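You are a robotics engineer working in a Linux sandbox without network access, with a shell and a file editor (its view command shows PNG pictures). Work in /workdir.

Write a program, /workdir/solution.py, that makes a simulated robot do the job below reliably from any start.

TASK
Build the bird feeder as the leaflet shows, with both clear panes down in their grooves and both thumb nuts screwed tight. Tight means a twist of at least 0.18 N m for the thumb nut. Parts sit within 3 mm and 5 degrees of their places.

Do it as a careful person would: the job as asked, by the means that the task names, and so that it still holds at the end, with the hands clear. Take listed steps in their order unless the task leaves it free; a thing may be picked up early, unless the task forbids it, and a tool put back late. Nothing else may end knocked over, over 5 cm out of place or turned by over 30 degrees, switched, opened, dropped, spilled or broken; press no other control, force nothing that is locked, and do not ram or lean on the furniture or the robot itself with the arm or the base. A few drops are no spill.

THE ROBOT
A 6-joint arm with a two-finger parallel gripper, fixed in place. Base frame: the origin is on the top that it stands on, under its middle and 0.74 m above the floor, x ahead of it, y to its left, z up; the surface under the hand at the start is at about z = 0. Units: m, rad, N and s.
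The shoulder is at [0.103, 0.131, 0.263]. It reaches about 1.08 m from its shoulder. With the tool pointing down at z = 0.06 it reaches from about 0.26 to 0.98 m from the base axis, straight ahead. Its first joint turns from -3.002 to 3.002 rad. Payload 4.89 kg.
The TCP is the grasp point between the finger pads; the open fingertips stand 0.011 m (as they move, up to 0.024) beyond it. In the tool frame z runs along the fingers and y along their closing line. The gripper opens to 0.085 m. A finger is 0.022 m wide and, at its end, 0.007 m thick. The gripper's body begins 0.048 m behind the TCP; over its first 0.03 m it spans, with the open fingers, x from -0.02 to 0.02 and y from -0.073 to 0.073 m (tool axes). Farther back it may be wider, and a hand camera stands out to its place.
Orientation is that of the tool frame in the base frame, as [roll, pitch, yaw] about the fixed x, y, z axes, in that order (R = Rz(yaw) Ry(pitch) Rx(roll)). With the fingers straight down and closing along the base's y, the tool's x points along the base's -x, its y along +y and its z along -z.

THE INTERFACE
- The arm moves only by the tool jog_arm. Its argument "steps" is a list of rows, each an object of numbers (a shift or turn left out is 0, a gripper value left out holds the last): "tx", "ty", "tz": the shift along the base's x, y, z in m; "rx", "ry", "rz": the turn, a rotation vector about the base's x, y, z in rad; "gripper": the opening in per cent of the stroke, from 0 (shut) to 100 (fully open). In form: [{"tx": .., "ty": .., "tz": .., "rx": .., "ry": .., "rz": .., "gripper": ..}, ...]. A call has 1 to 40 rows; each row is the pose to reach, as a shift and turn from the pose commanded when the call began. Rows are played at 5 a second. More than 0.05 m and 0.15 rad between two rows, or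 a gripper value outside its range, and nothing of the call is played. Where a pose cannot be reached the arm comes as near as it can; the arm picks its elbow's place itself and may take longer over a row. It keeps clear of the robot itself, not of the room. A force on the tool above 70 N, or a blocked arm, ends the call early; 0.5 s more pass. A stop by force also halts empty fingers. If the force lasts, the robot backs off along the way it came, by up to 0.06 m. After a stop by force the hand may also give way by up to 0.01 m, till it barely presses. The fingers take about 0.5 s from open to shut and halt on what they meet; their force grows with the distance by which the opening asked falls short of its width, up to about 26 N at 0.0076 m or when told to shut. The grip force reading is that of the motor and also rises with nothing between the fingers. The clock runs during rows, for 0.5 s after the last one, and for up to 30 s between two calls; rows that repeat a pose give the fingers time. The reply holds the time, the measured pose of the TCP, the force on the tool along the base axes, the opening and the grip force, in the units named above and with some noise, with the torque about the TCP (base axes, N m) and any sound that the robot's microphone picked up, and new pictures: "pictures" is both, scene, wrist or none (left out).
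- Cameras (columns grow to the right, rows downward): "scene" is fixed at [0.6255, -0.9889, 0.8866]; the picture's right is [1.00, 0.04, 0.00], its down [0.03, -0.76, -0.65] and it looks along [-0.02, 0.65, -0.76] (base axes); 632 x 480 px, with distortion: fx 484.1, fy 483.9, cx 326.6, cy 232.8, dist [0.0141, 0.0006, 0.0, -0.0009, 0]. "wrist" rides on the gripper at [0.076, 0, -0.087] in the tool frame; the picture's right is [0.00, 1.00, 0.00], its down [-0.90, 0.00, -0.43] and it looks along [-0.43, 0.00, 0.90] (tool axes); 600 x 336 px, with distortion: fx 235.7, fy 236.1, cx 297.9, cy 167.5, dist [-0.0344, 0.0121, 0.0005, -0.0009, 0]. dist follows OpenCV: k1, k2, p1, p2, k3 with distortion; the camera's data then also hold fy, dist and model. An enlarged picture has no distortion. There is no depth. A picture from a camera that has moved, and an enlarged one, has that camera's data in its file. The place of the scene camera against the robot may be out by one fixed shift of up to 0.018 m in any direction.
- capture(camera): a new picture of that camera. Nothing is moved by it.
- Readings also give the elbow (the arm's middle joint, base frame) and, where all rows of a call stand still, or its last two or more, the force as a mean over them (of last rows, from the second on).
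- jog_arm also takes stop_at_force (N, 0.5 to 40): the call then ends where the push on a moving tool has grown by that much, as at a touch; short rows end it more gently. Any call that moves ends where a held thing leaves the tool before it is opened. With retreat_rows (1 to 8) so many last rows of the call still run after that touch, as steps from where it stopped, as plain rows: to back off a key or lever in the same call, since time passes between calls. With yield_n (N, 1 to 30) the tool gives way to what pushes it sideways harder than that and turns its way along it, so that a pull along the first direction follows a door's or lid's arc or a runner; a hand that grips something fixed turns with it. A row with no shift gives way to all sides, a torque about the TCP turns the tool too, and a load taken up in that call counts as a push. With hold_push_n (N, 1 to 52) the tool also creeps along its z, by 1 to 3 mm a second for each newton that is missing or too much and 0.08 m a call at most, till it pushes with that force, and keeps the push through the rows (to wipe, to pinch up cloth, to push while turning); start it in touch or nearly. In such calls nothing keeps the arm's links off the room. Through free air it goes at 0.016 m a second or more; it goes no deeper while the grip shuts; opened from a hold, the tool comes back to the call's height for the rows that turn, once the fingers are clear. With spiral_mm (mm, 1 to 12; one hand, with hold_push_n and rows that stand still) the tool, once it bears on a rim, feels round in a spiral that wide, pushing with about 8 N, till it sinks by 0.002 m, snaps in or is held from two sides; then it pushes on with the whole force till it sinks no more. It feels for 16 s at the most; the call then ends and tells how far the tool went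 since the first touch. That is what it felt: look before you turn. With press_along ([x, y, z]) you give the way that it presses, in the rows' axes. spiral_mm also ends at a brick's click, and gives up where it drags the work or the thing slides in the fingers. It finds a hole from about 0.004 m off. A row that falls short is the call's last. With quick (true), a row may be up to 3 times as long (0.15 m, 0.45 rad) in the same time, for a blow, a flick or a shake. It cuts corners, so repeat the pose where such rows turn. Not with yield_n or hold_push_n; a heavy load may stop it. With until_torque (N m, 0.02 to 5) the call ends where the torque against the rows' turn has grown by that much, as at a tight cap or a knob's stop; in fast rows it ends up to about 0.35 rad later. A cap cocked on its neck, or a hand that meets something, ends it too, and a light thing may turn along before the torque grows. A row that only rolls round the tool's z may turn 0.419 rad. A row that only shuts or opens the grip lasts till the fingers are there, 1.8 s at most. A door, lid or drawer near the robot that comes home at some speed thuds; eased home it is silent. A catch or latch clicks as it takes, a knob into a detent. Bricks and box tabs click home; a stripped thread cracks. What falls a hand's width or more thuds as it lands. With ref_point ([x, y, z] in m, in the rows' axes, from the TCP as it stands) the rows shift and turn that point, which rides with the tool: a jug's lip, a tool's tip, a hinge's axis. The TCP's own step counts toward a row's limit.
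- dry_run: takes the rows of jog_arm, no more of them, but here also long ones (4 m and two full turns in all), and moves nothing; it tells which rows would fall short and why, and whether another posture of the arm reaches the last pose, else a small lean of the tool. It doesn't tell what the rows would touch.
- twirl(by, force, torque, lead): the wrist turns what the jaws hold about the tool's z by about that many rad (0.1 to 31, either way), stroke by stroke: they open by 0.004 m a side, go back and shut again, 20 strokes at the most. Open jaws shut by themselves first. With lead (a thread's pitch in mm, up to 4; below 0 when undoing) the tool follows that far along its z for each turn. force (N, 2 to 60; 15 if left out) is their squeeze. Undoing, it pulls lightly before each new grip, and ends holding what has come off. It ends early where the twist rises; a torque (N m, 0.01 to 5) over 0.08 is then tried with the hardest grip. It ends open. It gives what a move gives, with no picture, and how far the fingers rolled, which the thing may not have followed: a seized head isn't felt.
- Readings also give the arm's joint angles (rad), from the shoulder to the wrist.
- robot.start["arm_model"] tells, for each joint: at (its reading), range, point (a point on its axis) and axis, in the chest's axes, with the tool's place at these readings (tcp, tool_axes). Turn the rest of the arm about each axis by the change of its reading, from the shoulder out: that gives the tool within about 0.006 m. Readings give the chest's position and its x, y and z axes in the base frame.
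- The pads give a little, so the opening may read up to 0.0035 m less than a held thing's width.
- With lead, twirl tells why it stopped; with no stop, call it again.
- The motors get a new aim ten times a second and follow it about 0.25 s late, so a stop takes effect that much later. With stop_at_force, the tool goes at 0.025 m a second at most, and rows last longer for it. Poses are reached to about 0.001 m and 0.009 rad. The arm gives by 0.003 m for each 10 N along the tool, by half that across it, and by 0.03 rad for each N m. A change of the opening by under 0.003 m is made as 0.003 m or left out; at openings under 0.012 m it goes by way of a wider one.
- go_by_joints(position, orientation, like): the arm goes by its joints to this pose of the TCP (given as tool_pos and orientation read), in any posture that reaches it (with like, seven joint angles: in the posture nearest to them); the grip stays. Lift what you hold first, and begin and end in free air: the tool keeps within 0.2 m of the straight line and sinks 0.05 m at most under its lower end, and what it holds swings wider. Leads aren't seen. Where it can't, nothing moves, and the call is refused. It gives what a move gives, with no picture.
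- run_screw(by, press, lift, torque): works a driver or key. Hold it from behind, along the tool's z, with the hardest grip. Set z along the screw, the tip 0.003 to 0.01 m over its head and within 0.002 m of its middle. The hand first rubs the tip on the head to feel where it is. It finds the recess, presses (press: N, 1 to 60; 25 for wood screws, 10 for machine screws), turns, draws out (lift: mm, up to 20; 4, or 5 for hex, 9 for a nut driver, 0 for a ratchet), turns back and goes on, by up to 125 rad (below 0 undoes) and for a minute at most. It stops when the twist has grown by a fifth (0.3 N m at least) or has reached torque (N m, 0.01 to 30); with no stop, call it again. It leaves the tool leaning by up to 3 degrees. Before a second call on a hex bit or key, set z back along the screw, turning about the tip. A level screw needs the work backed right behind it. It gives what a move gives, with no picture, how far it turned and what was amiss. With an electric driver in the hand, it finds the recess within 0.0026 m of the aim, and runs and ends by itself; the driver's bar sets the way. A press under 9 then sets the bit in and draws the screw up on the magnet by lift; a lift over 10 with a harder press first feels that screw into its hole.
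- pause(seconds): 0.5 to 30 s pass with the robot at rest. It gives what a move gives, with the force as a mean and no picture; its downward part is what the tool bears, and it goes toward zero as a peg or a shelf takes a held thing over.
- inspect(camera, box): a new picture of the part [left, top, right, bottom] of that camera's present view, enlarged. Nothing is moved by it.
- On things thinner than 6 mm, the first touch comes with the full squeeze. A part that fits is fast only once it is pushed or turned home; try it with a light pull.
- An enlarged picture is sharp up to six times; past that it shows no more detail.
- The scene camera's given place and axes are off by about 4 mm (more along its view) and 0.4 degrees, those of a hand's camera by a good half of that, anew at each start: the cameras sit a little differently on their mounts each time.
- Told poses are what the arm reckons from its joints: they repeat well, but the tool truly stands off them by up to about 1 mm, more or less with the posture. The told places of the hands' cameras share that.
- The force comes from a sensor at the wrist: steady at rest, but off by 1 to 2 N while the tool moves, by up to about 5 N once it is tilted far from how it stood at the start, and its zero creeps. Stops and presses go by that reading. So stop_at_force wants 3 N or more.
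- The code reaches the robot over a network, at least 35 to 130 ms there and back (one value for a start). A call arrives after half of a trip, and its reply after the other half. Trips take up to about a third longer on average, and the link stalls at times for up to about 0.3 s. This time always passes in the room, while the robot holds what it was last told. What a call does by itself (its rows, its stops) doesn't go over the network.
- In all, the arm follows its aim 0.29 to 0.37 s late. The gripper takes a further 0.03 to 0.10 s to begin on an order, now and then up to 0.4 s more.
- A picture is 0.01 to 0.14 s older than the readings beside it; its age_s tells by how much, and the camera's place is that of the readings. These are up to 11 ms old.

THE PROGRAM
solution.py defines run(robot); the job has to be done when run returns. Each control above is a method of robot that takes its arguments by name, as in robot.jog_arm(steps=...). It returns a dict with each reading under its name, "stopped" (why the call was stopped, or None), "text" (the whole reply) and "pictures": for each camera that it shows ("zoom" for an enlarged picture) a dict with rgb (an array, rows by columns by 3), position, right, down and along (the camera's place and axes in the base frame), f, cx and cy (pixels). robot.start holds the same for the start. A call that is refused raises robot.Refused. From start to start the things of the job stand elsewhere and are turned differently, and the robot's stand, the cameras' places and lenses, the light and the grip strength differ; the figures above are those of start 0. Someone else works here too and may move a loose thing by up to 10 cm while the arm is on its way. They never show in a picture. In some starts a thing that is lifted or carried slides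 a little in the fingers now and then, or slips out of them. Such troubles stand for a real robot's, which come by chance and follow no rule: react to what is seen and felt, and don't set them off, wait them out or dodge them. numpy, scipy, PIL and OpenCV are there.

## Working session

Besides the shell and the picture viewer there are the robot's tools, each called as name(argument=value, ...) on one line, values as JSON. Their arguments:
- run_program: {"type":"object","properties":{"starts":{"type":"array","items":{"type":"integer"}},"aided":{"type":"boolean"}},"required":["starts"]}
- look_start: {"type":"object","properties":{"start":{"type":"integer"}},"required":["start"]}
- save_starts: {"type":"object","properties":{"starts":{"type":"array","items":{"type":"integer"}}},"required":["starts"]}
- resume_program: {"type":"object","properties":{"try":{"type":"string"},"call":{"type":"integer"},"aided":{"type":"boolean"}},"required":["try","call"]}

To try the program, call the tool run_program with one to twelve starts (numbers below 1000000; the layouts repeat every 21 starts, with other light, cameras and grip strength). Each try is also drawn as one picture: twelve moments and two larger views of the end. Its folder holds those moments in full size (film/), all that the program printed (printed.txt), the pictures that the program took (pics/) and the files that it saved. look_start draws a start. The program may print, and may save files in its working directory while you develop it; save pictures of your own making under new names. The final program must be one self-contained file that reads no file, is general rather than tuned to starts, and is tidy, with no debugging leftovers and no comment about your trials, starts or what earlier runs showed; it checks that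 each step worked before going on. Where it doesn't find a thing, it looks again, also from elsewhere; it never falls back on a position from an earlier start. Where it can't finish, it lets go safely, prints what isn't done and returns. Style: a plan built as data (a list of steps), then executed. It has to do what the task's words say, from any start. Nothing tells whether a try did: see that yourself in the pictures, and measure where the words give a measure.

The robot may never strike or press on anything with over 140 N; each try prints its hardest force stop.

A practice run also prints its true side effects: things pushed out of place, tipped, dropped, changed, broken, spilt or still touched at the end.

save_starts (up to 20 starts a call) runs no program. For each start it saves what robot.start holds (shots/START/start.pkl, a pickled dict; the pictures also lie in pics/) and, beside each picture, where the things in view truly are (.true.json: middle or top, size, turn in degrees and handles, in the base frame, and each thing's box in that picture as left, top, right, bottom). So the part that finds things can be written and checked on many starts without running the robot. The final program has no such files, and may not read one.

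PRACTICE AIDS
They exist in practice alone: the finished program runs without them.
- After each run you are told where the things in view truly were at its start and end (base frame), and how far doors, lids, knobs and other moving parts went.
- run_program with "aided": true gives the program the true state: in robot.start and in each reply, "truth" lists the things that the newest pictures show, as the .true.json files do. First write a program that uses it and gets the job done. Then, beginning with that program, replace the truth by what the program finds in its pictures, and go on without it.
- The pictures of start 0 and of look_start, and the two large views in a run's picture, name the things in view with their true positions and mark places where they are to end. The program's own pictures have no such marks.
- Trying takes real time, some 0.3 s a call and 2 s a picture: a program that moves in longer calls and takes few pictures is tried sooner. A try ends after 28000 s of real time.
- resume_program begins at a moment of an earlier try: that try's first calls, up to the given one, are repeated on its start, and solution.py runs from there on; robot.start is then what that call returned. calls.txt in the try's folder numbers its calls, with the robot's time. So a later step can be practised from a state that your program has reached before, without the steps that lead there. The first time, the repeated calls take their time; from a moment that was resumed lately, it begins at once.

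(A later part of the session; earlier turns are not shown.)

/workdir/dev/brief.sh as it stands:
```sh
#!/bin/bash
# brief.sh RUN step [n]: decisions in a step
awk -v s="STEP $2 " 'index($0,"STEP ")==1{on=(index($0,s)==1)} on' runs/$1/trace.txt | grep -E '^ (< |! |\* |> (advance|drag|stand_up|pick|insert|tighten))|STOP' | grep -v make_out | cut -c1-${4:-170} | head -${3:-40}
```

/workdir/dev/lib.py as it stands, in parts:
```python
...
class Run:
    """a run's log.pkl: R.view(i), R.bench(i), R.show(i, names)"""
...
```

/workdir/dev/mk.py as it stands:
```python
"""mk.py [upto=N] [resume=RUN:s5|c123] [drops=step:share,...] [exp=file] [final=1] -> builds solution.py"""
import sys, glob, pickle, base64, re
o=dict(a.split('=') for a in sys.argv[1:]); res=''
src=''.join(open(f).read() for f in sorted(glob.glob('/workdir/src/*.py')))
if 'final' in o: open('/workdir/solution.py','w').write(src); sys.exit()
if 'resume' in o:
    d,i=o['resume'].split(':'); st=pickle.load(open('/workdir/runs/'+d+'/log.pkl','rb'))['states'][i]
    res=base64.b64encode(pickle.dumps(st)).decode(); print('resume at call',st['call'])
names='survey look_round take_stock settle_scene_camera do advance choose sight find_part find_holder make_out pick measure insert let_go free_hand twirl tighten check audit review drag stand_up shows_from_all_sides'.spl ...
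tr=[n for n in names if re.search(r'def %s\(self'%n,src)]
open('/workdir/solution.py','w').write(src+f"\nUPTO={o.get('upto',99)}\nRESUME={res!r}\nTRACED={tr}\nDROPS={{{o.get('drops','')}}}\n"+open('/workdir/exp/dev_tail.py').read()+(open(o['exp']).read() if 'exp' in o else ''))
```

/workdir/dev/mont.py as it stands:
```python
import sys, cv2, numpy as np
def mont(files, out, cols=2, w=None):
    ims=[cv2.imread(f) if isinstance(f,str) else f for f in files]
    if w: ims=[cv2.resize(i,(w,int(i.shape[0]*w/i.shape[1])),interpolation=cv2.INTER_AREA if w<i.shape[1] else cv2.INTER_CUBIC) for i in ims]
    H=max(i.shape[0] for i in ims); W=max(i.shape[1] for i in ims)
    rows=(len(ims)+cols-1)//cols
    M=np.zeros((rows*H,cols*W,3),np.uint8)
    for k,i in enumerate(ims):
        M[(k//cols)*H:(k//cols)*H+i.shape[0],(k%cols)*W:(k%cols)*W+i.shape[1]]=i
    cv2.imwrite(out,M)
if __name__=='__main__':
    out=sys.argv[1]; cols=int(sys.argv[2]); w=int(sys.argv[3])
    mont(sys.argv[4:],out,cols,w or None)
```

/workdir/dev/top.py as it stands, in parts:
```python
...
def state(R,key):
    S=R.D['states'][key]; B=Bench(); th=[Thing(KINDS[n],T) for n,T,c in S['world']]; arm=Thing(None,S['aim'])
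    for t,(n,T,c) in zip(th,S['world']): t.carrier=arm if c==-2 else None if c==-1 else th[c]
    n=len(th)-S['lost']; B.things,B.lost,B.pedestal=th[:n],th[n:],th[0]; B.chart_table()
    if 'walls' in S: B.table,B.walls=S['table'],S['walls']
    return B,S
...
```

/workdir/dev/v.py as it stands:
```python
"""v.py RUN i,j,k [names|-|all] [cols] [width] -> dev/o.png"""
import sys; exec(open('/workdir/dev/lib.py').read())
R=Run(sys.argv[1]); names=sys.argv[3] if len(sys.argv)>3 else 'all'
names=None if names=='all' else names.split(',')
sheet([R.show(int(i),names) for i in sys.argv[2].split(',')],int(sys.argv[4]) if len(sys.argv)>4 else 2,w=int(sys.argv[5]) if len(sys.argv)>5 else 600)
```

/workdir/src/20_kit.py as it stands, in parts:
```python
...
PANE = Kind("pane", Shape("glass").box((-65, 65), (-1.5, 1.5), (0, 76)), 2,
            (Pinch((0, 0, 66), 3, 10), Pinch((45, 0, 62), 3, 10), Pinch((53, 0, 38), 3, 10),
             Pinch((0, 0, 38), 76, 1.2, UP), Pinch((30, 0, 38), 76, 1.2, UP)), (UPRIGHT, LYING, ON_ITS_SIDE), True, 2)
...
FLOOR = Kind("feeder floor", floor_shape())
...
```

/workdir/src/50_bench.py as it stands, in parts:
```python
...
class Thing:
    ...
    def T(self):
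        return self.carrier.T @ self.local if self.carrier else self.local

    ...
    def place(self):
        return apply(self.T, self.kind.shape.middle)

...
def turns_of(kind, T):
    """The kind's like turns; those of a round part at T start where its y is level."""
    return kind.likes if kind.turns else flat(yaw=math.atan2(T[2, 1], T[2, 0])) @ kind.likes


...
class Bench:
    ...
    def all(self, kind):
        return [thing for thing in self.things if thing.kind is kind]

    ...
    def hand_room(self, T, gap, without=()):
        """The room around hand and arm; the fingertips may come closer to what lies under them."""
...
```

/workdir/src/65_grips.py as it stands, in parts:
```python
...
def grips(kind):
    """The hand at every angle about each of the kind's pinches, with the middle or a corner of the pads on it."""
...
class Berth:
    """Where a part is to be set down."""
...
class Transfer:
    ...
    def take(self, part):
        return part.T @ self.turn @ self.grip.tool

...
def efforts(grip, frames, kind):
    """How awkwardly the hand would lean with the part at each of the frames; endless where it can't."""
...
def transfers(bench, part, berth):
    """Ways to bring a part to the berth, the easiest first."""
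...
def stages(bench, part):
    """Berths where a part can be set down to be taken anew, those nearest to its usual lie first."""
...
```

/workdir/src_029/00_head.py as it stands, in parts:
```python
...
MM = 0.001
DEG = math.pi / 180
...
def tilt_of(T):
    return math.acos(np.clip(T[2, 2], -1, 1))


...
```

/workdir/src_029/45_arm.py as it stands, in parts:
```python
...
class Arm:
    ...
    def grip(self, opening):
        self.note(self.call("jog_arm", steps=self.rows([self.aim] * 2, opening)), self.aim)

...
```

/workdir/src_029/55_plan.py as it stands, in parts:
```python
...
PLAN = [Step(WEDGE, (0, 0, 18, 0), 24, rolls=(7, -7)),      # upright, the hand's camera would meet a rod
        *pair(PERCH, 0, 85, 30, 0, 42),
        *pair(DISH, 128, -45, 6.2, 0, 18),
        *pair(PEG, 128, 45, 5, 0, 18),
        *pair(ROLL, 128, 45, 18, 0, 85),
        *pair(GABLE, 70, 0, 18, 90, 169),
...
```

resume_program(try="029_start63", call=65, aided=true)

```text
start 63: the program ran to its end; ended at 363 s after 144 calls; force stops 0; side effects: none; picture: runs/037_start63/film.png
truly, at the start (base frame, m): feeder floor middle [0.557, -0.267, 0.085], turned -54.0 degrees; gable middle [0.384, 0.002, 0.061], turned -115.0 degrees; hopper pane middle [0.347, -0.079, 0.044], turned -25.0 degrees; perch middle [0.462, -0.499, 0.02], turned -38.0 degrees; suet peg middle [0.632, -0.506, 0.045], turned -65.0 degrees; suet roll middle [0.598, -0.653, 0.023], turned 9.0 degrees; water dish middle [0.291, -0.147, 0.017], turned -50.0 degrees; sealing washer middle [0.356, -0.333, 0.005], turned 8.0 degrees; gable middle [0.408, 0.053, 0.061], turned -115.0 degrees; hopper pane middle [0.364, -0.043, 0.044], turned -25.0 degrees; perch middle [0.49,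 -0.465, 0.02], turned -38.0 degrees; suet peg middle [0.676, -0.485, 0.045], turned -65.0 degrees; suet roll middle [0.664, -0.606, 0.023], turned 123.0 degrees; water dish middle [0.198, -0.281, 0.017], turned 56.0 degrees; sealing washer middle [0.48, -0.596, 0.005], turned -84.0 degrees; seed wedge middle [0.281, -0.256, 0.013], turned -50.0 degrees
truly, at the end (base frame, m): feeder floor middle [0.557, -0.267, 0.085], turned -54.0 degrees; gable middle [0.384, 0.002, 0.061], turned -115.0 degrees; hopper pane middle [0.347, -0.079, 0.044], turned -25.0 degrees; perch middle [0.462, -0.499, 0.02], turned -38.0 degrees; suet peg middle [0.632, -0.506, 0.045], turned -65.0 degrees; suet roll middle [0.598, -0.653, 0.023], turned 9.0 degrees; water dish middle [0.291, -0.147, 0.017], turned -50.0 degrees; sealing washer middle [0.35, -0.331, 0.005], turned 12.0 degrees; gable middle [0.408, 0.053, 0.061], turned -115.0 degrees; hopper pane middle [0.364, -0.043, 0.044], turned -25.0 degrees; perch middle [0.49, -0.465, 0.02], turned -38.0 degrees; suet peg middle [0.676, -0.485, 0.045], turned -65.0 degrees; suet roll middle [0.664, -0.606, 0.023], turned 123.0 degrees; water dish middle [0.198, -0.281, 0.017], turned 56.0 degrees; sealing washer middle [0.48, -0.596, 0.005], turned -84.0 degrees; seed wedge middle [0.557, -0.268, 0.031], turned 126.0 degrees
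Trouble with the seed wedge: the seed wedge left the fingers
left [] t=363
```

```bash
cd /workdir; dev/brief.sh 037_start63 0 40 190
```

```text
 > advance seed wedge seed wedge c65
 < choose cost 12.4 pinch (22, 0, 6) lean 25 open 58 berth table
 > pick seed wedge  
 > insert  
   #81 jog_arm n=11 stop_a=6 d=[  0.  -0. -15.] t=153 at [511.  129.2  34.2] F=[ 2.6 -1.4  1. ] tq=[0.15, 0.25, 0.2] gap=41.3 g=24 STOP stopped in row 8 (touch)
 > advance seed wedge seed wedge c83
 < choose cost 13.4 pinch (22, 0, 6) lean 38 open 58 berth table
 > pick seed wedge  
   #95 jog_arm n=31  d=[ 7.5  4.3 63.2] t=176 at [508.8 132.9 100.2] F=[ 0.8 -1.1  0.1] tq=[0.23, 0.11, 0.07] gap=0.0 g=18 STOP stopped in row 7: the held thing left the tool; the commanded 
 ! advance: the seed wedge left the fingers
 > advance seed wedge seed wedge c96
 < found [517.1 112.1  21.3] [87.49, 128.32, 40.46] 
 > advance seed wedge seed wedge c114
 < choose cost 12.8 pinch (22, 0, 6) lean 25 open 58 berth table
 > pick seed wedge  
 > insert  
   #130 jog_arm n=11 stop_a=6 d=[  0.   0. -15.] t=232 at [533.2 141.1  35.5] F=[ 0.6 -0.8  1.2] tq=[0.17, -0.03, 0.07] gap=40.8 g=24 STOP stopped in row 8 (touch)
   #131 jog_arm n=12 stop_a=6 d=[-0.2  0.4 -6. ] t=234 at [533.1 141.2  35.5] F=[ 0.7 -1.1  1.2] tq=[0.21, -0.02, 0.1] gap=40.8 g=24 STOP stopped in row 6 (touch)
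 > advance seed wedge seed wedge c133
 < choose cost 12.2 pinch (22, 0, 6) lean 25 open 58 berth table
 > pick seed wedge  
 > insert  
   #148 jog_arm n=11 stop_a=6 d=[  0.1  -0.1 -15. ] t=256 at [510.1 128.9  35.2] F=[ 2.2 -2.   0.6] tq=[0.28, 0.21, 0.25] gap=40.8 g=24 STOP stopped in row 9 (touch)
 > advance seed wedge seed wedge c150
 < choose cost 13.4 pinch (22, 0, 6) lean 38 open 58 berth table
 > pick seed wedge  
 > insert  
   #165 jog_arm n=11 stop_a=6 d=[  0.    0.1 -15.1] t=283 at [515.9 138.1  71.9] F=[ 1.8 -1.5  0.5] tq=[0.22, 0.09, 0.01] gap=41.3 g=23 STOP stopped in row 10 (touch)
 > advance seed wedge seed wedge c167
 < choose cost 11.9 pinch (22, 0, 7.5) lean 22 open 56 berth table
 > pick seed wedge  
 > insert  
   #185 jog_arm n=11 stop_a=6 d=[  0.   0. -15.] t=327 at [ 336.6 -441.4   21.1] F=[ 7.1 -3.4  0.3] tq=[0.37, 0.29, 1.14] gap=40.0 g=24 STOP stopped in row 9 (touch)
 > advance seed wedge seed wedge c187
 < choose cost 1.5 pinch (22, 0, 7.5) lean 0 open 56 berth feeder floor
 > pick seed wedge  
 > insert  
 < check  [-0.2  0.6  0.2] [-0.09, -0.0, 0.09]
```

```bash
cd /workdir; python3 dev/mk.py resume=029_start66:c384 upto=11
```

```text
resume at call 384
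```

resume_program(try="029_start66", call=384, aided=true)

```text
start 66: the program ran to its end; ended at 770 s after 73 calls; force stops 0; side effects: none; picture: runs/038_start66/film.png
truly, at the start (base frame, m): feeder floor middle [0.565, -0.273, 0.085], turned -40.0 degrees; gable middle [0.385, -0.077, 0.061], turned -143.0 degrees; hopper pane middle [0.314, -0.13, 0.044], turned -53.0 degrees; perch middle [0.405, -0.459, 0.02], turned -37.0 degrees; suet peg middle [0.482, -0.547, 0.045], turned -48.0 degrees; suet roll middle [0.848, -0.667, 0.023], turned 37.0 degrees; water dish middle [0.269, -0.199, 0.017], turned -16.0 degrees; sealing washer middle [0.772, -0.595, 0.005], turned 8.0 degrees; gable middle [0.431, -0.043, 0.061], turned -143.0 degrees; hopper pane middle [0.346, -0.106, 0.044], turned -53.0 degrees; perch middle [0.431, -0.423, 0.02], turned -37.0 degrees; suet peg middle [0.518, -0.515, 0.045], turned -48.0 degrees; suet roll middle [0.72, -0.704, 0.023], turned 177.0 degrees; water dish middle [0.294, 0.005, 0.017], turned -50.0 degrees; sealing washer middle [0.593, -0.535, 0.005], turned 120.0 degrees; seed wedge middle [0.328, -0.278, 0.013], turned -34.0 degrees
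truly, at the end (base frame, m): feeder floor middle [0.565, -0.273, 0.085], turned -40.0 degrees; gable middle [0.62, -0.318, 0.073], turned 141.0 degrees; hopper pane middle [0.313, -0.131, 0.044], turned -53.0 degrees; perch middle [0.512, -0.338, 0.036], turned -40.0 degrees; suet peg middle [0.438, -0.226, 0.046], turned -44.0 degrees; suet roll middle [0.439, -0.226, 0.041], turned -161.0 degrees; water dish middle [0.636, -0.389, 0.023], turned 26.0 degrees; sealing washer middle [0.772, -0.595, 0.005], turned 8.0 degrees; gable middle [0.511, -0.228, 0.073], turned -39.0 degrees; hopper pane middle [0.343, -0.108, 0.044], turned -53.0 degrees; perch middle [0.62, -0.208, 0.036], turned -40.0 degrees; suet peg middle [0.693, -0.32, 0.046], turned -22.0 degrees; suet roll middle [0.693, -0.32, 0.041], turned -169.0 degrees; water dish middle [0.496, -0.157, 0.023], turned -25.0 degrees; sealing washer middle [0.593, -0.535, 0.005], turned 120.0 degrees; seed wedge middle [0.566, -0.272, 0.031], turned -40.0 degrees
left [] t=770
```

```bash
cd /workdir; dev/brief.sh 038_start66 9 40 190; python3 dev/mk.py resume=029_start67:c446 upto=13
```

```text
 > advance gable gable c384
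 < found [395.  -82.6  22.2] [-21.1, -42.21, 121.14] 
 > advance gable gable c408
 < choose cost 10.0 pinch (0, 0, 98) lean 41 open 34 berth feeder floor
 > pick gable  
 > insert  
 < check  [ 0.2 -0.4  0.6] [-0.01, -0.12, 0.15]
resume at call 446
```

resume_program(try="029_start67", call=446, aided=true)

```text
start 67: the program ran to its end; ended at 1454 s after 320 calls; force stops 7, the hardest at 127 N; side effects: none; picture: runs/039_start67/film.png
truly, at the start (base frame, m): feeder floor middle [0.526, -0.285, 0.085], turned -49.0 degrees; gable middle [0.355, -0.056, 0.061], turned -141.0 degrees; hopper pane middle [0.286, -0.112, 0.044], turned -51.0 degrees; perch middle [0.376, -0.441, 0.02], turned -56.0 degrees; suet peg middle [0.481, -0.543, 0.045], turned -36.0 degrees; suet roll middle [0.719, -0.659, 0.023], turned -116.0 degrees; water dish middle [0.238, -0.32, 0.017], turned 139.0 degrees; sealing washer middle [0.657, -0.475, 0.005], turned -14.0 degrees; gable middle [0.399, -0.019, 0.061], turned -141.0 degrees; hopper pane middle [0.317, -0.087, 0.044], turned -51.0 degrees; perch middle [0.412, -0.417, 0.02], turned -56.0 degrees; suet peg middle [0.509, -0.504, 0.045], turned -36.0 degrees; suet roll middle [0.629, -0.691, 0.023], turned -43.0 degrees; water dish middle [0.189, -0.152, 0.017], turned -32.0 degrees; sealing washer middle [0.639, -0.561, 0.005], turned 46.0 degrees; seed wedge middle [0.3, -0.287, 0.013], turned -46.0 degrees
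truly, at the end (base frame, m): feeder floor middle [0.526, -0.285, 0.085], turned -49.0 degrees; gable middle [0.571, -0.338, 0.073], turned 130.0 degrees; hopper pane middle [0.34, -0.085, 0.044], turned -49.0 degrees; perch middle [0.462, -0.341, 0.036], turned -49.0 degrees; suet peg middle [0.409, -0.218, 0.046], turned -30.0 degrees; suet roll middle [0.409, -0.218, 0.041], turned 48.0 degrees; water dish middle [0.576, -0.411, 0.023], turned 133.0 degrees; sealing washer middle [0.657, -0.475, 0.005], turned -14.0 degrees; gable middle [0.48, -0.233, 0.073], turned -49.0 degrees; hopper pane middle [0.353, -0.077, 0.071], turned 41.0 degrees; perch middle [0.591, -0.231, 0.036], turned -49.0 degrees; suet peg middle [0.643, -0.353, 0.046], turned -29.0 degrees; suet roll middle [0.643, -0.352, 0.041], turned -38.0 degrees; water dish middle [0.477, -0.16, 0.023], turned 35.0 degrees; sealing washer middle [0.639, -0.561, 0.005], turned 46.0 degrees; seed wedge middle [0.525, -0.286, 0.031], turned 131.0 degrees
Trouble with the pane: the pane doesn't go into its place
Trouble with the pane: the arm stopped: stopped in row 18: the force on the tool passed its limit at 70 N (the readings are from after the stop); the commanded pose is now the measured one
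Trouble with the pane: the arm stopped: stopped in row 6: the force on the tool passed its limit at 70 N (the readings are from after the stop); the commanded pose is now the measured one
Trouble with the pane: the arm stopped: stopped in row 6: the force on the tool passed its limit at 127 N (the readings are from after the stop); the commanded pose is now the measured one
Trouble with the pane: the arm stopped: stopped in row 6: the force on the tool passed its limit at 123 N (the readings are from after the stop); the commanded pose is now the measured one
Trouble with the pane: the arm stopped: stopped in row 6: the force on the tool passed its limit at 70 N (the readings are from after the stop); the commanded pose is now the measured one
Trouble with the pane: the arm stopped: stopped in row 6: the force on the tool passed its limit at 70 N (the readings are from after the stop); the commanded pose is now the measured one
Trouble with the pane: the arm stopped: stopped in row 6: the force on the tool passed its limit at 70 N (the readings are from after the stop); the commanded pose is now the measured one
Stopped: the pane can't be put in its place
left [11, 12] t=1454
```

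```bash
cd /workdir; dev/brief.sh 039_start67 11 40 190
```

```text
 > advance pane pane c446
 < choose cost 9.5 pinch (0, 0, 38) lean 67 open 85 berth table
 < sight gone gable stand
 < found [346.9 -60.7   0. ] [0.0, 0.0, 129.87] 
 > advance pane pane c456
 < choose cost 9.5 pinch (0, 0, 38) lean 67 open 85 berth table
 < sight gone gable stand
 < found [342.4 -65.1   0. ] [0.0, 0.0, 129.79] 
 > advance pane pane c465
 < choose cost 9.5 pinch (0, 0, 38) lean 67 open 85 berth table
 < sight gone gable stand
 < found [347.3 -60.6   0. ] [0.0, 0.0, 129.67] 
 > advance pane pane c474
 < choose cost 9.5 pinch (0, 0, 38) lean 67 open 85 berth table
 < sight gone gable stand
 < found [346.7 -61.2   0. ] [-0.0, -0.0, 129.78] 
 < found [ 272.9 -121.2    8.1] [6.25, 12.26, 129.36] 
 > advance pane pane c510
 > drag pane 
 < sight gone pane
 < found [ 285.2 -113.2    6.4] [-0.24, -0.04, 129.78] 
 > advance pane pane c530
 > drag pane 
   #538 jog_arm n=22 stop_a=4 d=[ -0.   0. -30.] t=1008 at [ 280.8 -112.4  107.7] F=[-0.1 -0.2  0.1] tq=[0.01, -0.08, -0.02] gap=0.0 g=28 STOP stopped in row 9 (touch)
 > advance pane pane c541
 < choose cost 0.1 pinch (0, 0, 66) lean 0 open 19 berth feeder floor
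 < sight gone pane
 < found [ 288.5 -135.7    6.4] [-3.59, 2.01, -46.08] 
 > advance pane pane c574
 > drag pane 
   #582 jog_arm n=21 stop_a=4 d=[  0.   0. -30.] t=1126 at [ 288.8 -132.6  118.7] F=[-0.6  0.4 -1. ] tq=[-0.04, -0.09, -0.01] gap=0.0 g=29 STOP stopped in row 2 (touch)
   #584 jog_arm n=31 stop_a=15 d=[   0. -120.    0.] t=1129 at [ 289.2 -139.   118.5] F=[-0.4 -0.4 -0.5] tq=[0.05, -0.1, -0.03] gap=0.0 g=29 STOP stopped in row 4 (touch)
 > advance pane pane c585
 < choose cost 9.7 pinch (53, 0, 38) lean 23 open 19 berth gable stand
 > advance pane pane c591
 < choose cost 2.6 pinch (45, 0, 62) lean 4 open 19 berth gable stand
 > advance pane pane c597
 < choose cost 5.3 pinch (45, 0, 62) lean 8 open 19 berth feeder floor
 > advance pane pane c603
 < choose cost 4.0 pinch (45, 0, 62) lean 4 open 19 berth gable stand
```

```bash
cd /workdir; dev/brief.sh 039_start67 11 120 200 | sed -n '41,100p'
```

```text
 > advance pane pane c609
 < choose cost 9.4 pinch (53, 0, 38) lean 9 open 19 berth gable stand
 > pick pane  
 > insert  
   #625 jog_arm n=12 stop_a=5 d=[ -0.    0.  -14.5] t=1190 at [ 359.1 -130.6   84.4] F=[-0.3 -0.1 -0.8] tq=[0.0, -0.04, 0.02] gap=2.8 g=33 STOP stopped in row 9 (touch)
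   #634 jog_arm n=12 stop_a=5 d=[  0.1  -0.2 -14.4] t=1200 at [ 365.1 -134.1   84.5] F=[ 0.2 -0.4 -0.5] tq=[0.01, -0.01, 0.0] gap=2.8 g=33 STOP stopped in row 8 (touch)
   #643 jog_arm n=12 stop_a=5 d=[ -0.2   0.  -14.5] t=1210 at [ 367.5 -133.1   84.4] F=[ 0.1 -0.3 -0.1] tq=[0.0, 0.0, -0.01] gap=2.8 g=33 STOP stopped in row 8 (touch)
   #652 jog_arm n=19 stop_a=6 d=[ -0.1   0.  -31.4] t=1220 at [ 370.5 -131.    84.3] F=[-0.5 -0.6 -0.2] tq=[0.04, -0.09, -0.01] gap=2.8 g=33 STOP stopped in row 8 (touch)
   #653 jog_arm n=12 stop_a=6 d=[-0.4  0.2 -6. ] t=1221 at [ 370.6 -131.2   84.3] F=[-0.3 -0.3 -0.1] tq=[0.01, -0.07, -0.01] gap=2.8 g=33 STOP stopped in row 5 (touch)
   #658 jog_arm n=15 stop_a=10 d=[  0.    0.  -22.8] t=1242 at [ 373.  -129.2   84.3] F=[-0.3 -0.6 -0.3] tq=[0.07, -0.06, -0.03] gap=2.8 g=32 STOP stopped in row 5 (touch)
   #659 jog_arm n=12 stop_a=10 d=[-0.5  0.5 -6. ] t=1244 at [ 373.1 -129.2   84.4] F=[ 0.  -0.8 -0.6] tq=[0.06, -0.06, -0.03] gap=2.8 g=32 STOP stopped in row 7 (touch)
   #664 jog_arm n=15 stop_a=14 d=[  0.    0.  -22.3] t=1266 at [ 375.2 -126.8   84.3] F=[-0.1 -0.7  0.9] tq=[0.0, -0.11, -0.04] gap=2.8 g=32 STOP stopped in row 7 (touch)
   #665 jog_arm n=12 stop_a=14 d=[-0.5  0.4 -6. ] t=1268 at [ 375.5 -126.5   84.3] F=[ 0.  -0.4  0. ] tq=[0.0, -0.07, -0.03] gap=2.8 g=33 STOP stopped in row 10 (touch)
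   #669 jog_arm n=2 hold_p=12,spiral=3 d=[0. 0. 0.] t=1285 at [ 374.8 -128.6   63.8] F=[ 0.7 -0.9  0.1] tq=[0.08, 0.02, -0.02] gap=2.8 g=32 STOP the tool went since the first touch: [-0.0005, -0.0022,
   #675 jog_arm n=19 stop_a=6 d=[  0.    0.1 -31.5] t=1294 at [ 379.4 -132.6   64.1] F=[ 0.5 -0.6 -0.7] tq=[0.02, 0.01, -0.01] gap=2.8 g=32 STOP stopped in row 17 (touch)
   #676 jog_arm n=8 stop_a=6 d=[-0.4  0.5 -4.1] t=1296 at [ 379.4 -132.5   64.1] F=[ 0.  -0.1 -0.4] tq=[0.06, -0.05, -0.01] gap=2.8 g=33 STOP stopped in row 5 (touch)
   #681 jog_arm n=8 stop_a=10 d=[ 0.   0.  -5.5] t=1303 at [ 379.9 -133.2   63.9] F=[ 0.4 -0.5 -0.5] tq=[0.03, -0.01, -0.01] gap=2.8 g=33 STOP stopped in row 6 (touch)
   #682 jog_arm n=11 stop_a=10 d=[-0.5  0.1 -5.5] t=1305 at [ 379.4 -132.5   64.3] F=[ 0.4 -0.8 -0.6] tq=[0.07, 0.0, -0.03] gap=2.8 g=32 STOP stopped in row 6 (touch)
   #687 jog_arm n=8 stop_a=14 d=[ 0.   0.  -5.7] t=1313 at [ 380.8 -134.2   63.8] F=[ 0.3 -0.2  0.1] tq=[0.04, 0.03, 0.0] gap=2.8 g=32 STOP stopped in row 8 (touch)
   #688 jog_arm n=11 stop_a=14 d=[-1.1  0.9 -5.6] t=1315 at [ 380.8 -134.1   63.8] F=[ 0.1 -0.5  0.3] tq=[0.06, -0.02, -0.03] gap=2.8 g=32 STOP stopped in row 10 (touch)
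   #698 jog_arm n=19 stop_a=6 d=[  0.1  -0.5 -30.9] t=1330 at [ 380.7 -133.2   64.3] F=[-0.2 -0.2 -0.1] tq=[0.01, -0.07, -0.02] gap=2.8 g=32 STOP stopped in row 15 (touch)
   #699 jog_arm n=11 stop_a=6 d=[-0.2  0.2 -5.5] t=1331 at [ 380.8 -133.    64.3] F=[-0.3  0.2 -0.1] tq=[0.02, -0.09, -0.02] gap=2.8 g=33 STOP stopped in row 5 (touch)
   #704 jog_arm n=8 stop_a=10 d=[ 0.   0.  -5.9] t=1339 at [ 380.4 -133.5   64.1] F=[ 0.2 -0.8 -0.2] tq=[0.06, -0.04, -0.03] gap=2.8 g=33 STOP stopped in row 7 (touch)
   #705 jog_arm n=11 stop_a=10 d=[ 0.2 -0.2 -5.9] t=1342 at [ 380.2 -132.7   64. ] F=[ 0.1 -0.5 -0.9] tq=[0.03, -0.07, -0.01] gap=2.8 g=32 STOP stopped in row 8 (touch)
   #710 jog_arm n=8 stop_a=14 d=[ 0.   0.  -5.5] t=1349 at [ 380.5 -133.    63.8] F=[ 0.3 -0.3 -0.6] tq=[-0.01, -0.02, -0.02] gap=2.8 g=33 STOP stopped in row 8 (touch)
   #711 jog_arm n=10 stop_a=14 d=[-0.3  0.3 -5.3] t=1352 at [ 380.9 -133.6   63.7] F=[-0.3 -0.4 -0.1] tq=[0.03, -0.09, -0.02] gap=2.8 g=33 STOP stopped in row 10 (touch)
 ! insert: the pane doesn't go into its place
 > advance pane pane c716
   #717 jog_arm n=23 stop_a=6 d=[   0.    0. -106.] t=1362 at [ 380.9 -133.4   63.8] F=[ 0.5 -0.8  0.1] tq=[0.02, -0.04, -0.02] gap=2.8 g=33 STOP stopped in row 11 (touch)
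 > advance pane pane c718
 < found [338.7 -84.7  81.9] [-163.72, 74.57, 0.07] gable stand
 > advance pane pane c742
 < choose cost 0.8 pinch (0, 0, 66) lean 8 open 19 berth feeder floor
   #745 jog_arm n=18  d=[-238.2  159.5 -172.2] t=1435 at [340.3 -86.3 154.5] F=[-0.2 -0.4  1.1] tq=[0.14, -0.02, -0.02] gap=18.8 g=0 STOP stops so far: 1, the hardest at 70 N | stopped in row 18: the 
 ! advance: the arm stopped: stopped in row 18: the force on the tool passed its limit at 70 N (the readings are from after the stop); the commanded pose is now the measured one
 > advance pane pane c745
 < choose cost 0.8 pinch (0, 0, 66) lean 8 open 19 berth feeder floor
   #748 jog_arm n=6  d=[ -0.3   0.2 -31.8] t=1438 at [341.1 -86.9 154.8] F=[-0.7 -0.7  1.6] tq=[0.07, 0.05, -0.01] gap=18.8 g=0 STOP stops so far: 2, the hardest at 70 N | stopped in row 6: the force 
 ! advance: the arm stopped: stopped in row 6: the force on the tool passed its limit at 70 N (the readings are from after the stop); the commanded pose is now the measured one
 > advance pane pane c748
 < choose cost 0.8 pinch (0, 0, 66) lean 8 open 19 berth feeder floor
   #751 jog_arm n=6  d=[ -1.1   0.8 -32.1] t=1441 at [342.5 -87.8 154.7] F=[-1.1  0.2  3.1] tq=[0.07, -0.02, 0.01] gap=18.8 g=0 STOP stops so far: 3, the hardest at 127 N | stopped in row 6: the force
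 ! advance: the arm stopped: stopped in row 6: the force on the tool passed its limit at 127 N (the readings are from after the stop); the commanded pose is now the measured one
 > advance pane pane c751
 < choose cost 0.8 pinch (0, 0, 66) lean 8 open 19 berth feeder floor
   #754 jog_arm n=6  d=[ -2.5   1.7 -32. ] t=1443 at [342.6 -87.9 154.3] F=[ 0.9 -0.5  3.3] tq=[0.15, -0.01, 0.01] gap=19.3 g=1 STOP stops so far: 4, the hardest at 127 N | stopped in row 6: the force
 ! advance: the arm stopped: stopped in row 6: the force on the tool passed its limit at 123 N (the readings are from after the stop); the commanded pose is now the measured one
 > advance pane pane c754
 < choose cost 0.8 pinch (0, 0, 66) lean 8 open 19 berth feeder floor
   #757 jog_arm n=6  d=[ -2.6   1.8 -31.6] t=1446 at [340.7 -86.5 154.8] F=[-2.   0.5  3.3] tq=[0.06, 0.01, 0.01] gap=18.8 g=0 STOP stops so far: 5, the hardest at 127 N | stopped in row 6: the force 
 ! advance: the arm stopped: stopped in row 6: the force on the tool passed its limit at 70 N (the readings are from after the stop); the commanded pose is now the measured one
 > advance pane pane c757
 < choose cost 0.8 pinch (0, 0, 66) lean 8 open 19 berth feeder floor
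   #760 jog_arm n=6  d=[ -0.7   0.4 -32.1] t=1448 at [341.3 -86.9 154.7] F=[0.3 0.2 2. ] tq=[0.1, 0.01, 0.0] gap=18.8 g=1 STOP stops so far: 6, the hardest at 127 N | stopped in row 6: the force on th
 ! advance: the arm stopped: stopped in row 6: the force on the tool passed its limit at 70 N (the readings are from after the stop); the commanded pose is now the measured one
 > advance pane pane c760
 < choose cost 0.8 pinch (0, 0, 66) lean 8 open 19 berth feeder floor
   #763 jog_arm n=6  d=[ -1.3   0.8 -32. ] t=1451 at [343.4 -88.  154.4] F=[ 0.8 -1.1 -0.4] tq=[0.13, 0.04, -0.01] gap=18.8 g=0 STOP stops so far: 7, the hardest at 127 N | stopped in row 6: the force
 ! advance: the arm stopped: stopped in row 6: the force on the tool passed its limit at 70 N (the readings are from after the stop); the commanded pose is now the measured one
STOPPED the pane can't be put in its place
```

```bash
cd /workdir; grep -n ' pic ' runs/039_start67/trace.txt | awk '{print $2,$4,$5,$6}' | tr '\n' ';' | cut -c1-1500; python3 dev/v.py 039_start67 0,3,20,22 "gable stand,pane" 2 600
```

```text
#451 0 wrist ;#452 1 wrist zoom;#455 2 wrist ;#456 3 wrist zoom;#460 4 wrist ;#461 5 wrist zoom;#464 6 wrist ;#465 7 wrist zoom;#469 8 wrist ;#470 9 wrist zoom;#473 10 wrist ;#474 11 wrist zoom;#478 12 wrist ;#479 13 wrist zoom;#482 14 wrist ;#483 15 wrist zoom;#486 16 wrist ;#487 17 wrist zoom;#490 18 wrist ;#491 19 wrist zoom;#495 20 wrist ;#496 21 wrist zoom;#497 22 scene ;#500 23 wrist ;#501 24 wrist zoom;#505 25 wrist ;#506 26 wrist zoom;#509 27 wrist ;#510 28 wrist zoom;#514 29 wrist ;#515 30 wrist zoom;#519 31 wrist ;#520 32 wrist zoom;#523 33 wrist ;#524 34 wrist zoom;#528 35 wrist ;#529 36 wrist zoom;#530 37 scene ;#534 38 wrist ;#535 39 wrist zoom;#536 40 scene ;#545 41 wrist ;#546 42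 wrist zoom;#549 43 wrist ;#550 44 wrist zoom;#553 45 wrist ;#554 46 wrist zoom;#558 47 wrist ;#559 48 wrist zoom;#560 49 scene ;#564 50 wrist ;#565 51 wrist zoom;#569 52 wrist ;#570 53 wrist zoom;#573 54 wrist ;#574 55 wrist zoom;#578 56 wrist ;#579 57 wrist zoom;#580 58 scene ;#589 59 wrist ;#590 60 wrist zoom;#591 61 scene ;#595 62 wrist ;#596 63 wrist zoom;#597 64 scene ;#601 65 wrist ;#602 66 wrist zoom;#603 67 scene ;#607 68 wrist ;#608 69 wrist zoom;#609 70 scene ;#613 71 wrist ;#614 72 wrist zoom;#615 73 scene ;#621 74 wrist ;#622 75 wrist zoom;#623 76 scene zoom;#626 77 wrist ;#627 78 wrist zoom;#628 79 scene zoom;#630 80 wrist ;#631 81 wrist zoom;#632 82 scene zoom;#635 83 wrist ;#636 84 wrist zoom;#637 85 scene zoom;#639 86 wrist ;#640 87 wrist zoom;#641 88 scene zoom;#644 89
```

View /workdir/dev/o.png

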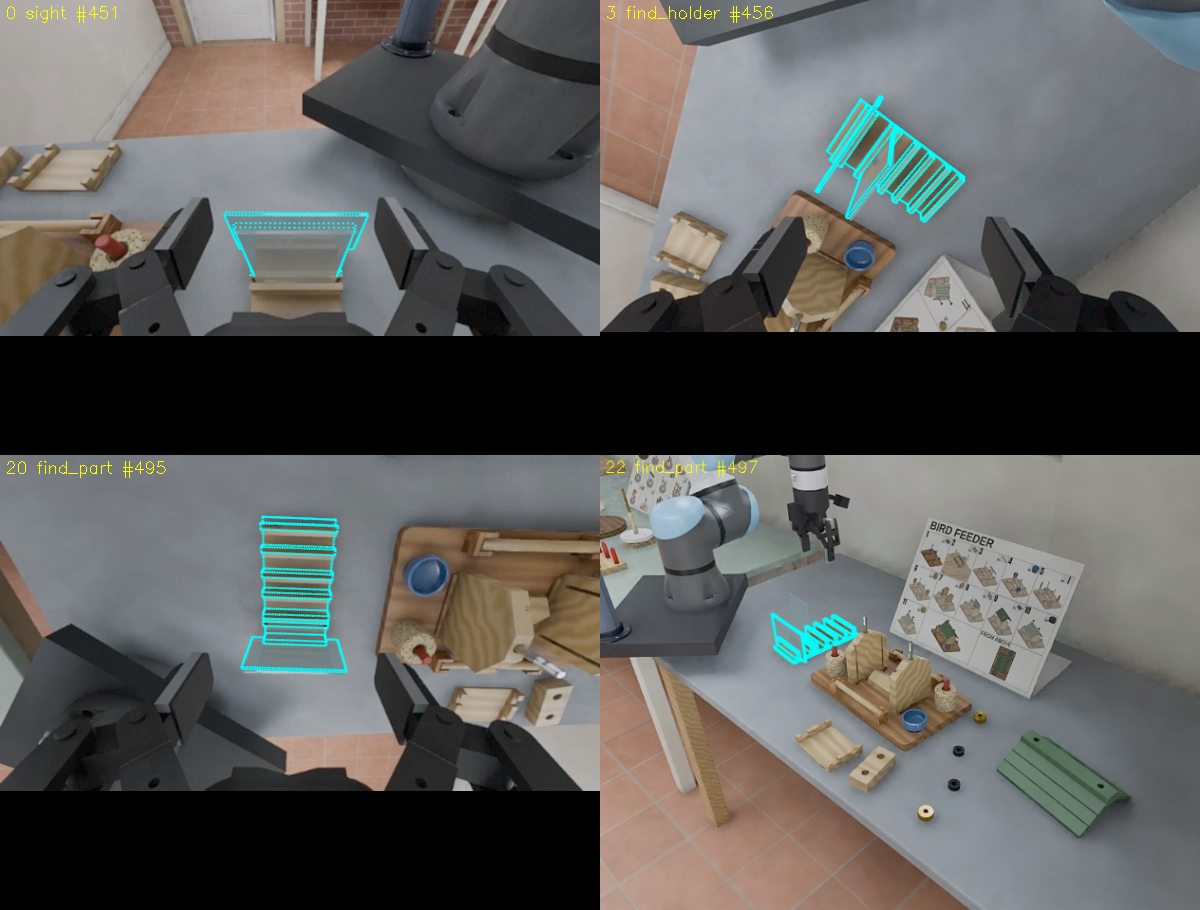

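```bash
cd /workdir; cat > /tmp/a.py <<'E'
exec(open('/workdir/dev/lib.py').read())
R=Run('029_start67'); B,S=state(R,'c446'); F=B.all(FLOOR)[0]; part=max(B.all(PANE),key=lambda p:p.place[2]); step=PLAN[11]
print(part.T, part.carrier.kind.name)
for berth in chain([Berth(F,step.settings,step.travel)],islice(stages(B,part),3)):
    t0=time.time(); ts=list(islice(transfers(B,part,berth),6))
    print(berth.carrier and berth.carrier.kind.name,[(round(t.cost,1),t.grip.pinch.point,round(180-tilt_of(t.take(part))/DEG)) for t in ts],time.time()-t0)
berth=next(stages(B,part)); kind=PANE
here=part.T@turns_of(kind,part.T); seats=np.concatenate([s@turns_of(kind,s) for s in berth.seats]); there=berth.T@seats
for g in grips(PANE):
    a,b=efforts(g,here,kind),efforts(g,there,kind)
    if a.min()+b.min()<np.inf and g.cost<2 and g.pinch.point[0]==45:
        print(g.pinch.point,np.round(a.min(),1),np.round(b.min(),1),[round(B.hand_room(T@g.tool,19*MM)*1000,1) for T,e in zip(here,a) if e<np.inf],[round(B.hand_room(T@g.tool,19*MM,(part,))*1000,1) for T,e in zip(there,b) if e<np.inf])
E
python3 /tmp/a.py
```

```text
[[ 0.   -0.77 -0.64  0.34]
 [ 0.   -0.64  0.77 -0.12]
 [-1.   -0.01  0.    0.07]
 [ 0.    0.    0.    1.  ]] gable stand
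feeder floor [] 2.6721031665802
gable stand [] 1.882089614868164
None [(np.float64(9.5), (0, 0, 38), 67), (np.float64(9.5), (0, 0, 38), 67), (np.float64(9.5), (0, 0, 38), 67), (np.float64(9.5), (0, 0, 38), 67), (np.float64(9.6), (0, 0, 38), 60), (np.float64(9.6), (0, 0, 38), 60)] 5.3786303997039795
None [(np.float64(9.8), (0, 0, 38), 67), (np.float64(9.8), (0, 0, 38), 67), (np.float64(9.8), (0, 0, 38), 67), (np.float64(9.8), (0, 0, 38), 67), (np.float64(9.8), (0, 0, 38), 60), (np.float64(9.8), (0, 0, 38), 60)] 5.1144044399261475
(45, 0, 62) 3.4 1.1 [-1000.0, -1000.0] [-1000.0, np.float64(8.3)]
(45, 0, 62) 3.0 1.5 [-1000.0, -1000.0] [-1000.0, np.float64(7.8)]
(45, 0, 62) 2.7 1.9 [-1000.0, -1000.0] [-1000.0, np.float64(8.3)]
(45, 0, 62) 2.3 2.2 [-1000.0, -1000.0] [-1000.0, np.float64(-5.7)]
(45, 0, 62) 1.9 2.6 [-1000.0, -1000.0] [-1000.0, np.float64(-15.1)]
(45, 0, 62) 1.5 3.0 [-1000.0, -1000.0] [-1000.0, np.float64(-3.2)]
(45, 0, 62) 1.2 3.4 [-1000.0, -1000.0] [-1000.0, np.float64(-8.1)]
(45, 0, 62) 1.2 3.4 [np.float64(8.0), -1000.0] [-1000.0, -1000.0]
(45, 0, 62) 1.5 3.0 [np.float64(8.0), -1000.0] [-1000.0, -1000.0]
(45, 0, 62) 1.9 2.6 [np.float64(8.0), -1000.0] [-1000.0, -1000.0]
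(45, 0, 62) 2.3 2.3 [np.float64(8.0), -1000.0] [-1000.0, -1000.0]
(45, 0, 62) 2.7 1.9 [np.float64(2.3), -1000.0] [-1000.0, -1000.0]
(45, 0, 62) 3.0 1.5 [np.float64(2.3), -1000.0] [-1000.0, -1000.0]
(45, 0, 62) 3.4 1.1 [np.float64(-9.5), -1000.0] [-1000.0, -1000.0]
(45, 0, 62) 3.4 1.1 [-1000.0, -1000.0] [np.float64(-0.9), -1000.0]
(45, 0, 62) 3.0 1.5 [-1000.0, -1000.0] [np.float64(-0.9), -1000.0]
(45, 0, 62) 2.7 1.9 [-1000.0, -1000.0] [np.float64(-0.9), -1000.0]
(45, 0, 62) 2.3 2.3 [-1000.0, -1000.0] [np.float64(-0.9), -1000.0]
(45, 0, 62) 1.9 2.6 [-1000.0, -1000.0] [np.float64(-2.0), -1000.0]
(45, 0, 62) 1.5 3.0 [-1000.0, -1000.0] [np.float64(-3.4), -1000.0]
(45, 0, 62) 1.2 3.4 [-1000.0, -1000.0] [np.float64(-3.4), -1000.0]
(45, 0, 62) 1.2 3.4 [-1000.0, np.float64(-1.5)] [-1000.0, -1000.0]
(45, 0, 62) 1.5 3.0 [-1000.0, np.float64(-0.9)] [-1000.0, -1000.0]
(45, 0, 62) 1.9 2.6 [-1000.0, np.float64(-0.9)] [-1000.0, -1000.0]
(45, 0, 62) 2.3 2.3 [-1000.0, np.float64(-0.9)] [-1000.0, -1000.0]
(45, 0, 62) 2.7 1.9 [-1000.0, np.float64(-9.2)] [-1000.0, -1000.0]
(45, 0, 62) 3.0 1.5 [-1000.0, np.float64(-18.3)] [-1000.0, -1000.0]
(45, 0, 62) 3.4 1.1 [-1000.0, np.float64(-17.0)] [-1000.0, -1000.0]
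(45, 0, 62) 3.4 1.1 [-1000.0, -1000.0] [-1000.0, np.float64(-0.9)]
(45, 0, 62) 3.0 1.5 [-1000.0, -1000.0] [-1000.0, np.float64(-0.9)]
(45, 0, 62) 2.7 1.9 [-1000.0, -1000.0] [-1000.0, np.float64(-2.6)]
(45, 0, 62) 2.3 2.3 [-1000.0, -1000.0] [-1000.0, np.float64(-9.6)]
(45, 0, 62) 1.9 2.6 [-1000.0, -1000.0] [-1000.0, np.float64(-19.5)]
(45, 0, 62) 1.5 3.0 [-1000.0, -1000.0] [-1000.0, np.float64(-17.7)]
(45, 0, 62) 1.2 3.4 [-1000.0, -1000.0] [-1000.0, np.float64(-15.5)]
(45, 0, 62) 1.2 3.4 [-1000.0, np.float64(8.0)] [-1000.0, -1000.0]
(45, 0, 62) 1.5 3.0 [-1000.0, np.float64(8.0)] [-1000.0, -1000.0]
(45, 0, 62) 1.9 2.6 [-1000.0, np.float64(8.0)] [-1000.0, -1000.0]
(45, 0, 62) 2.3 2.3 [-1000.0, np.float64(8.0)] [-1000.0, -1000.0]
(45, 0, 62) 2.7 1.9 [-1000.0, np.float64(8.0)] [-1000.0, -1000.0]
(45, 0, 62) 3.0 1.5 [-1000.0, np.float64(-1.7)] [-1000.0, -1000.0]
(45, 0, 62) 3.4 1.1 [-1000.0, np.float64(-16.3)] [-1000.0, -1000.0]
(45, 0, 62) 3.4 1.1 [-1000.0, -1000.0] [np.float64(8.0), -1000.0]
(45, 0, 62) 3.0 1.5 [-1000.0, -1000.0] [np.float64(3.9), -1000.0]
(45, 0, 62) 2.7 1.9 [-1000.0, -1000.0] [np.float64(1.7), -1000.0]
(45, 0, 62) 2.3 2.2 [-1000.0, -1000.0] [np.float64(1.7), -1000.0]
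(45, 0, 62) 1.9 2.6 [-1000.0, -1000.0] [np.float64(-0.2), -1000.0]
(45, 0, 62) 1.5 3.0 [-1000.0, -1000.0] [np.float64(-0.9), -1000.0]
(45, 0, 62) 1.2 3.4 [-1000.0, -1000.0] [np.float64(-0.9), -1000.0]
(45, 0, 62) 1.2 3.4 [np.float64(-1.5), -1000.0] [-1000.0, -1000.0]
(45, 0, 62) 1.5 3.0 [np.float64(-1.5), -1000.0] [-1000.0, -1000.0]
(45, 0, 62) 1.9 2.6 [np.float64(-1.5), -1000.0] [-1000.0, -1000.0]
(45, 0, 62) 2.3 2.3 [np.float64(-1.5), -1000.0] [-1000.0, -1000.0]
(45, 0, 62) 2.7 1.9 [np.float64(-1.5), -1000.0] [-1000.0, -1000.0]
(45, 0, 62) 3.0 1.5 [np.float64(-1.1), -1000.0] [-1000.0, -1000.0]
(45, 0, 62) 3.4 1.1 [np.float64(-5.1), -1000.0] [-1000.0, -1000.0]
```

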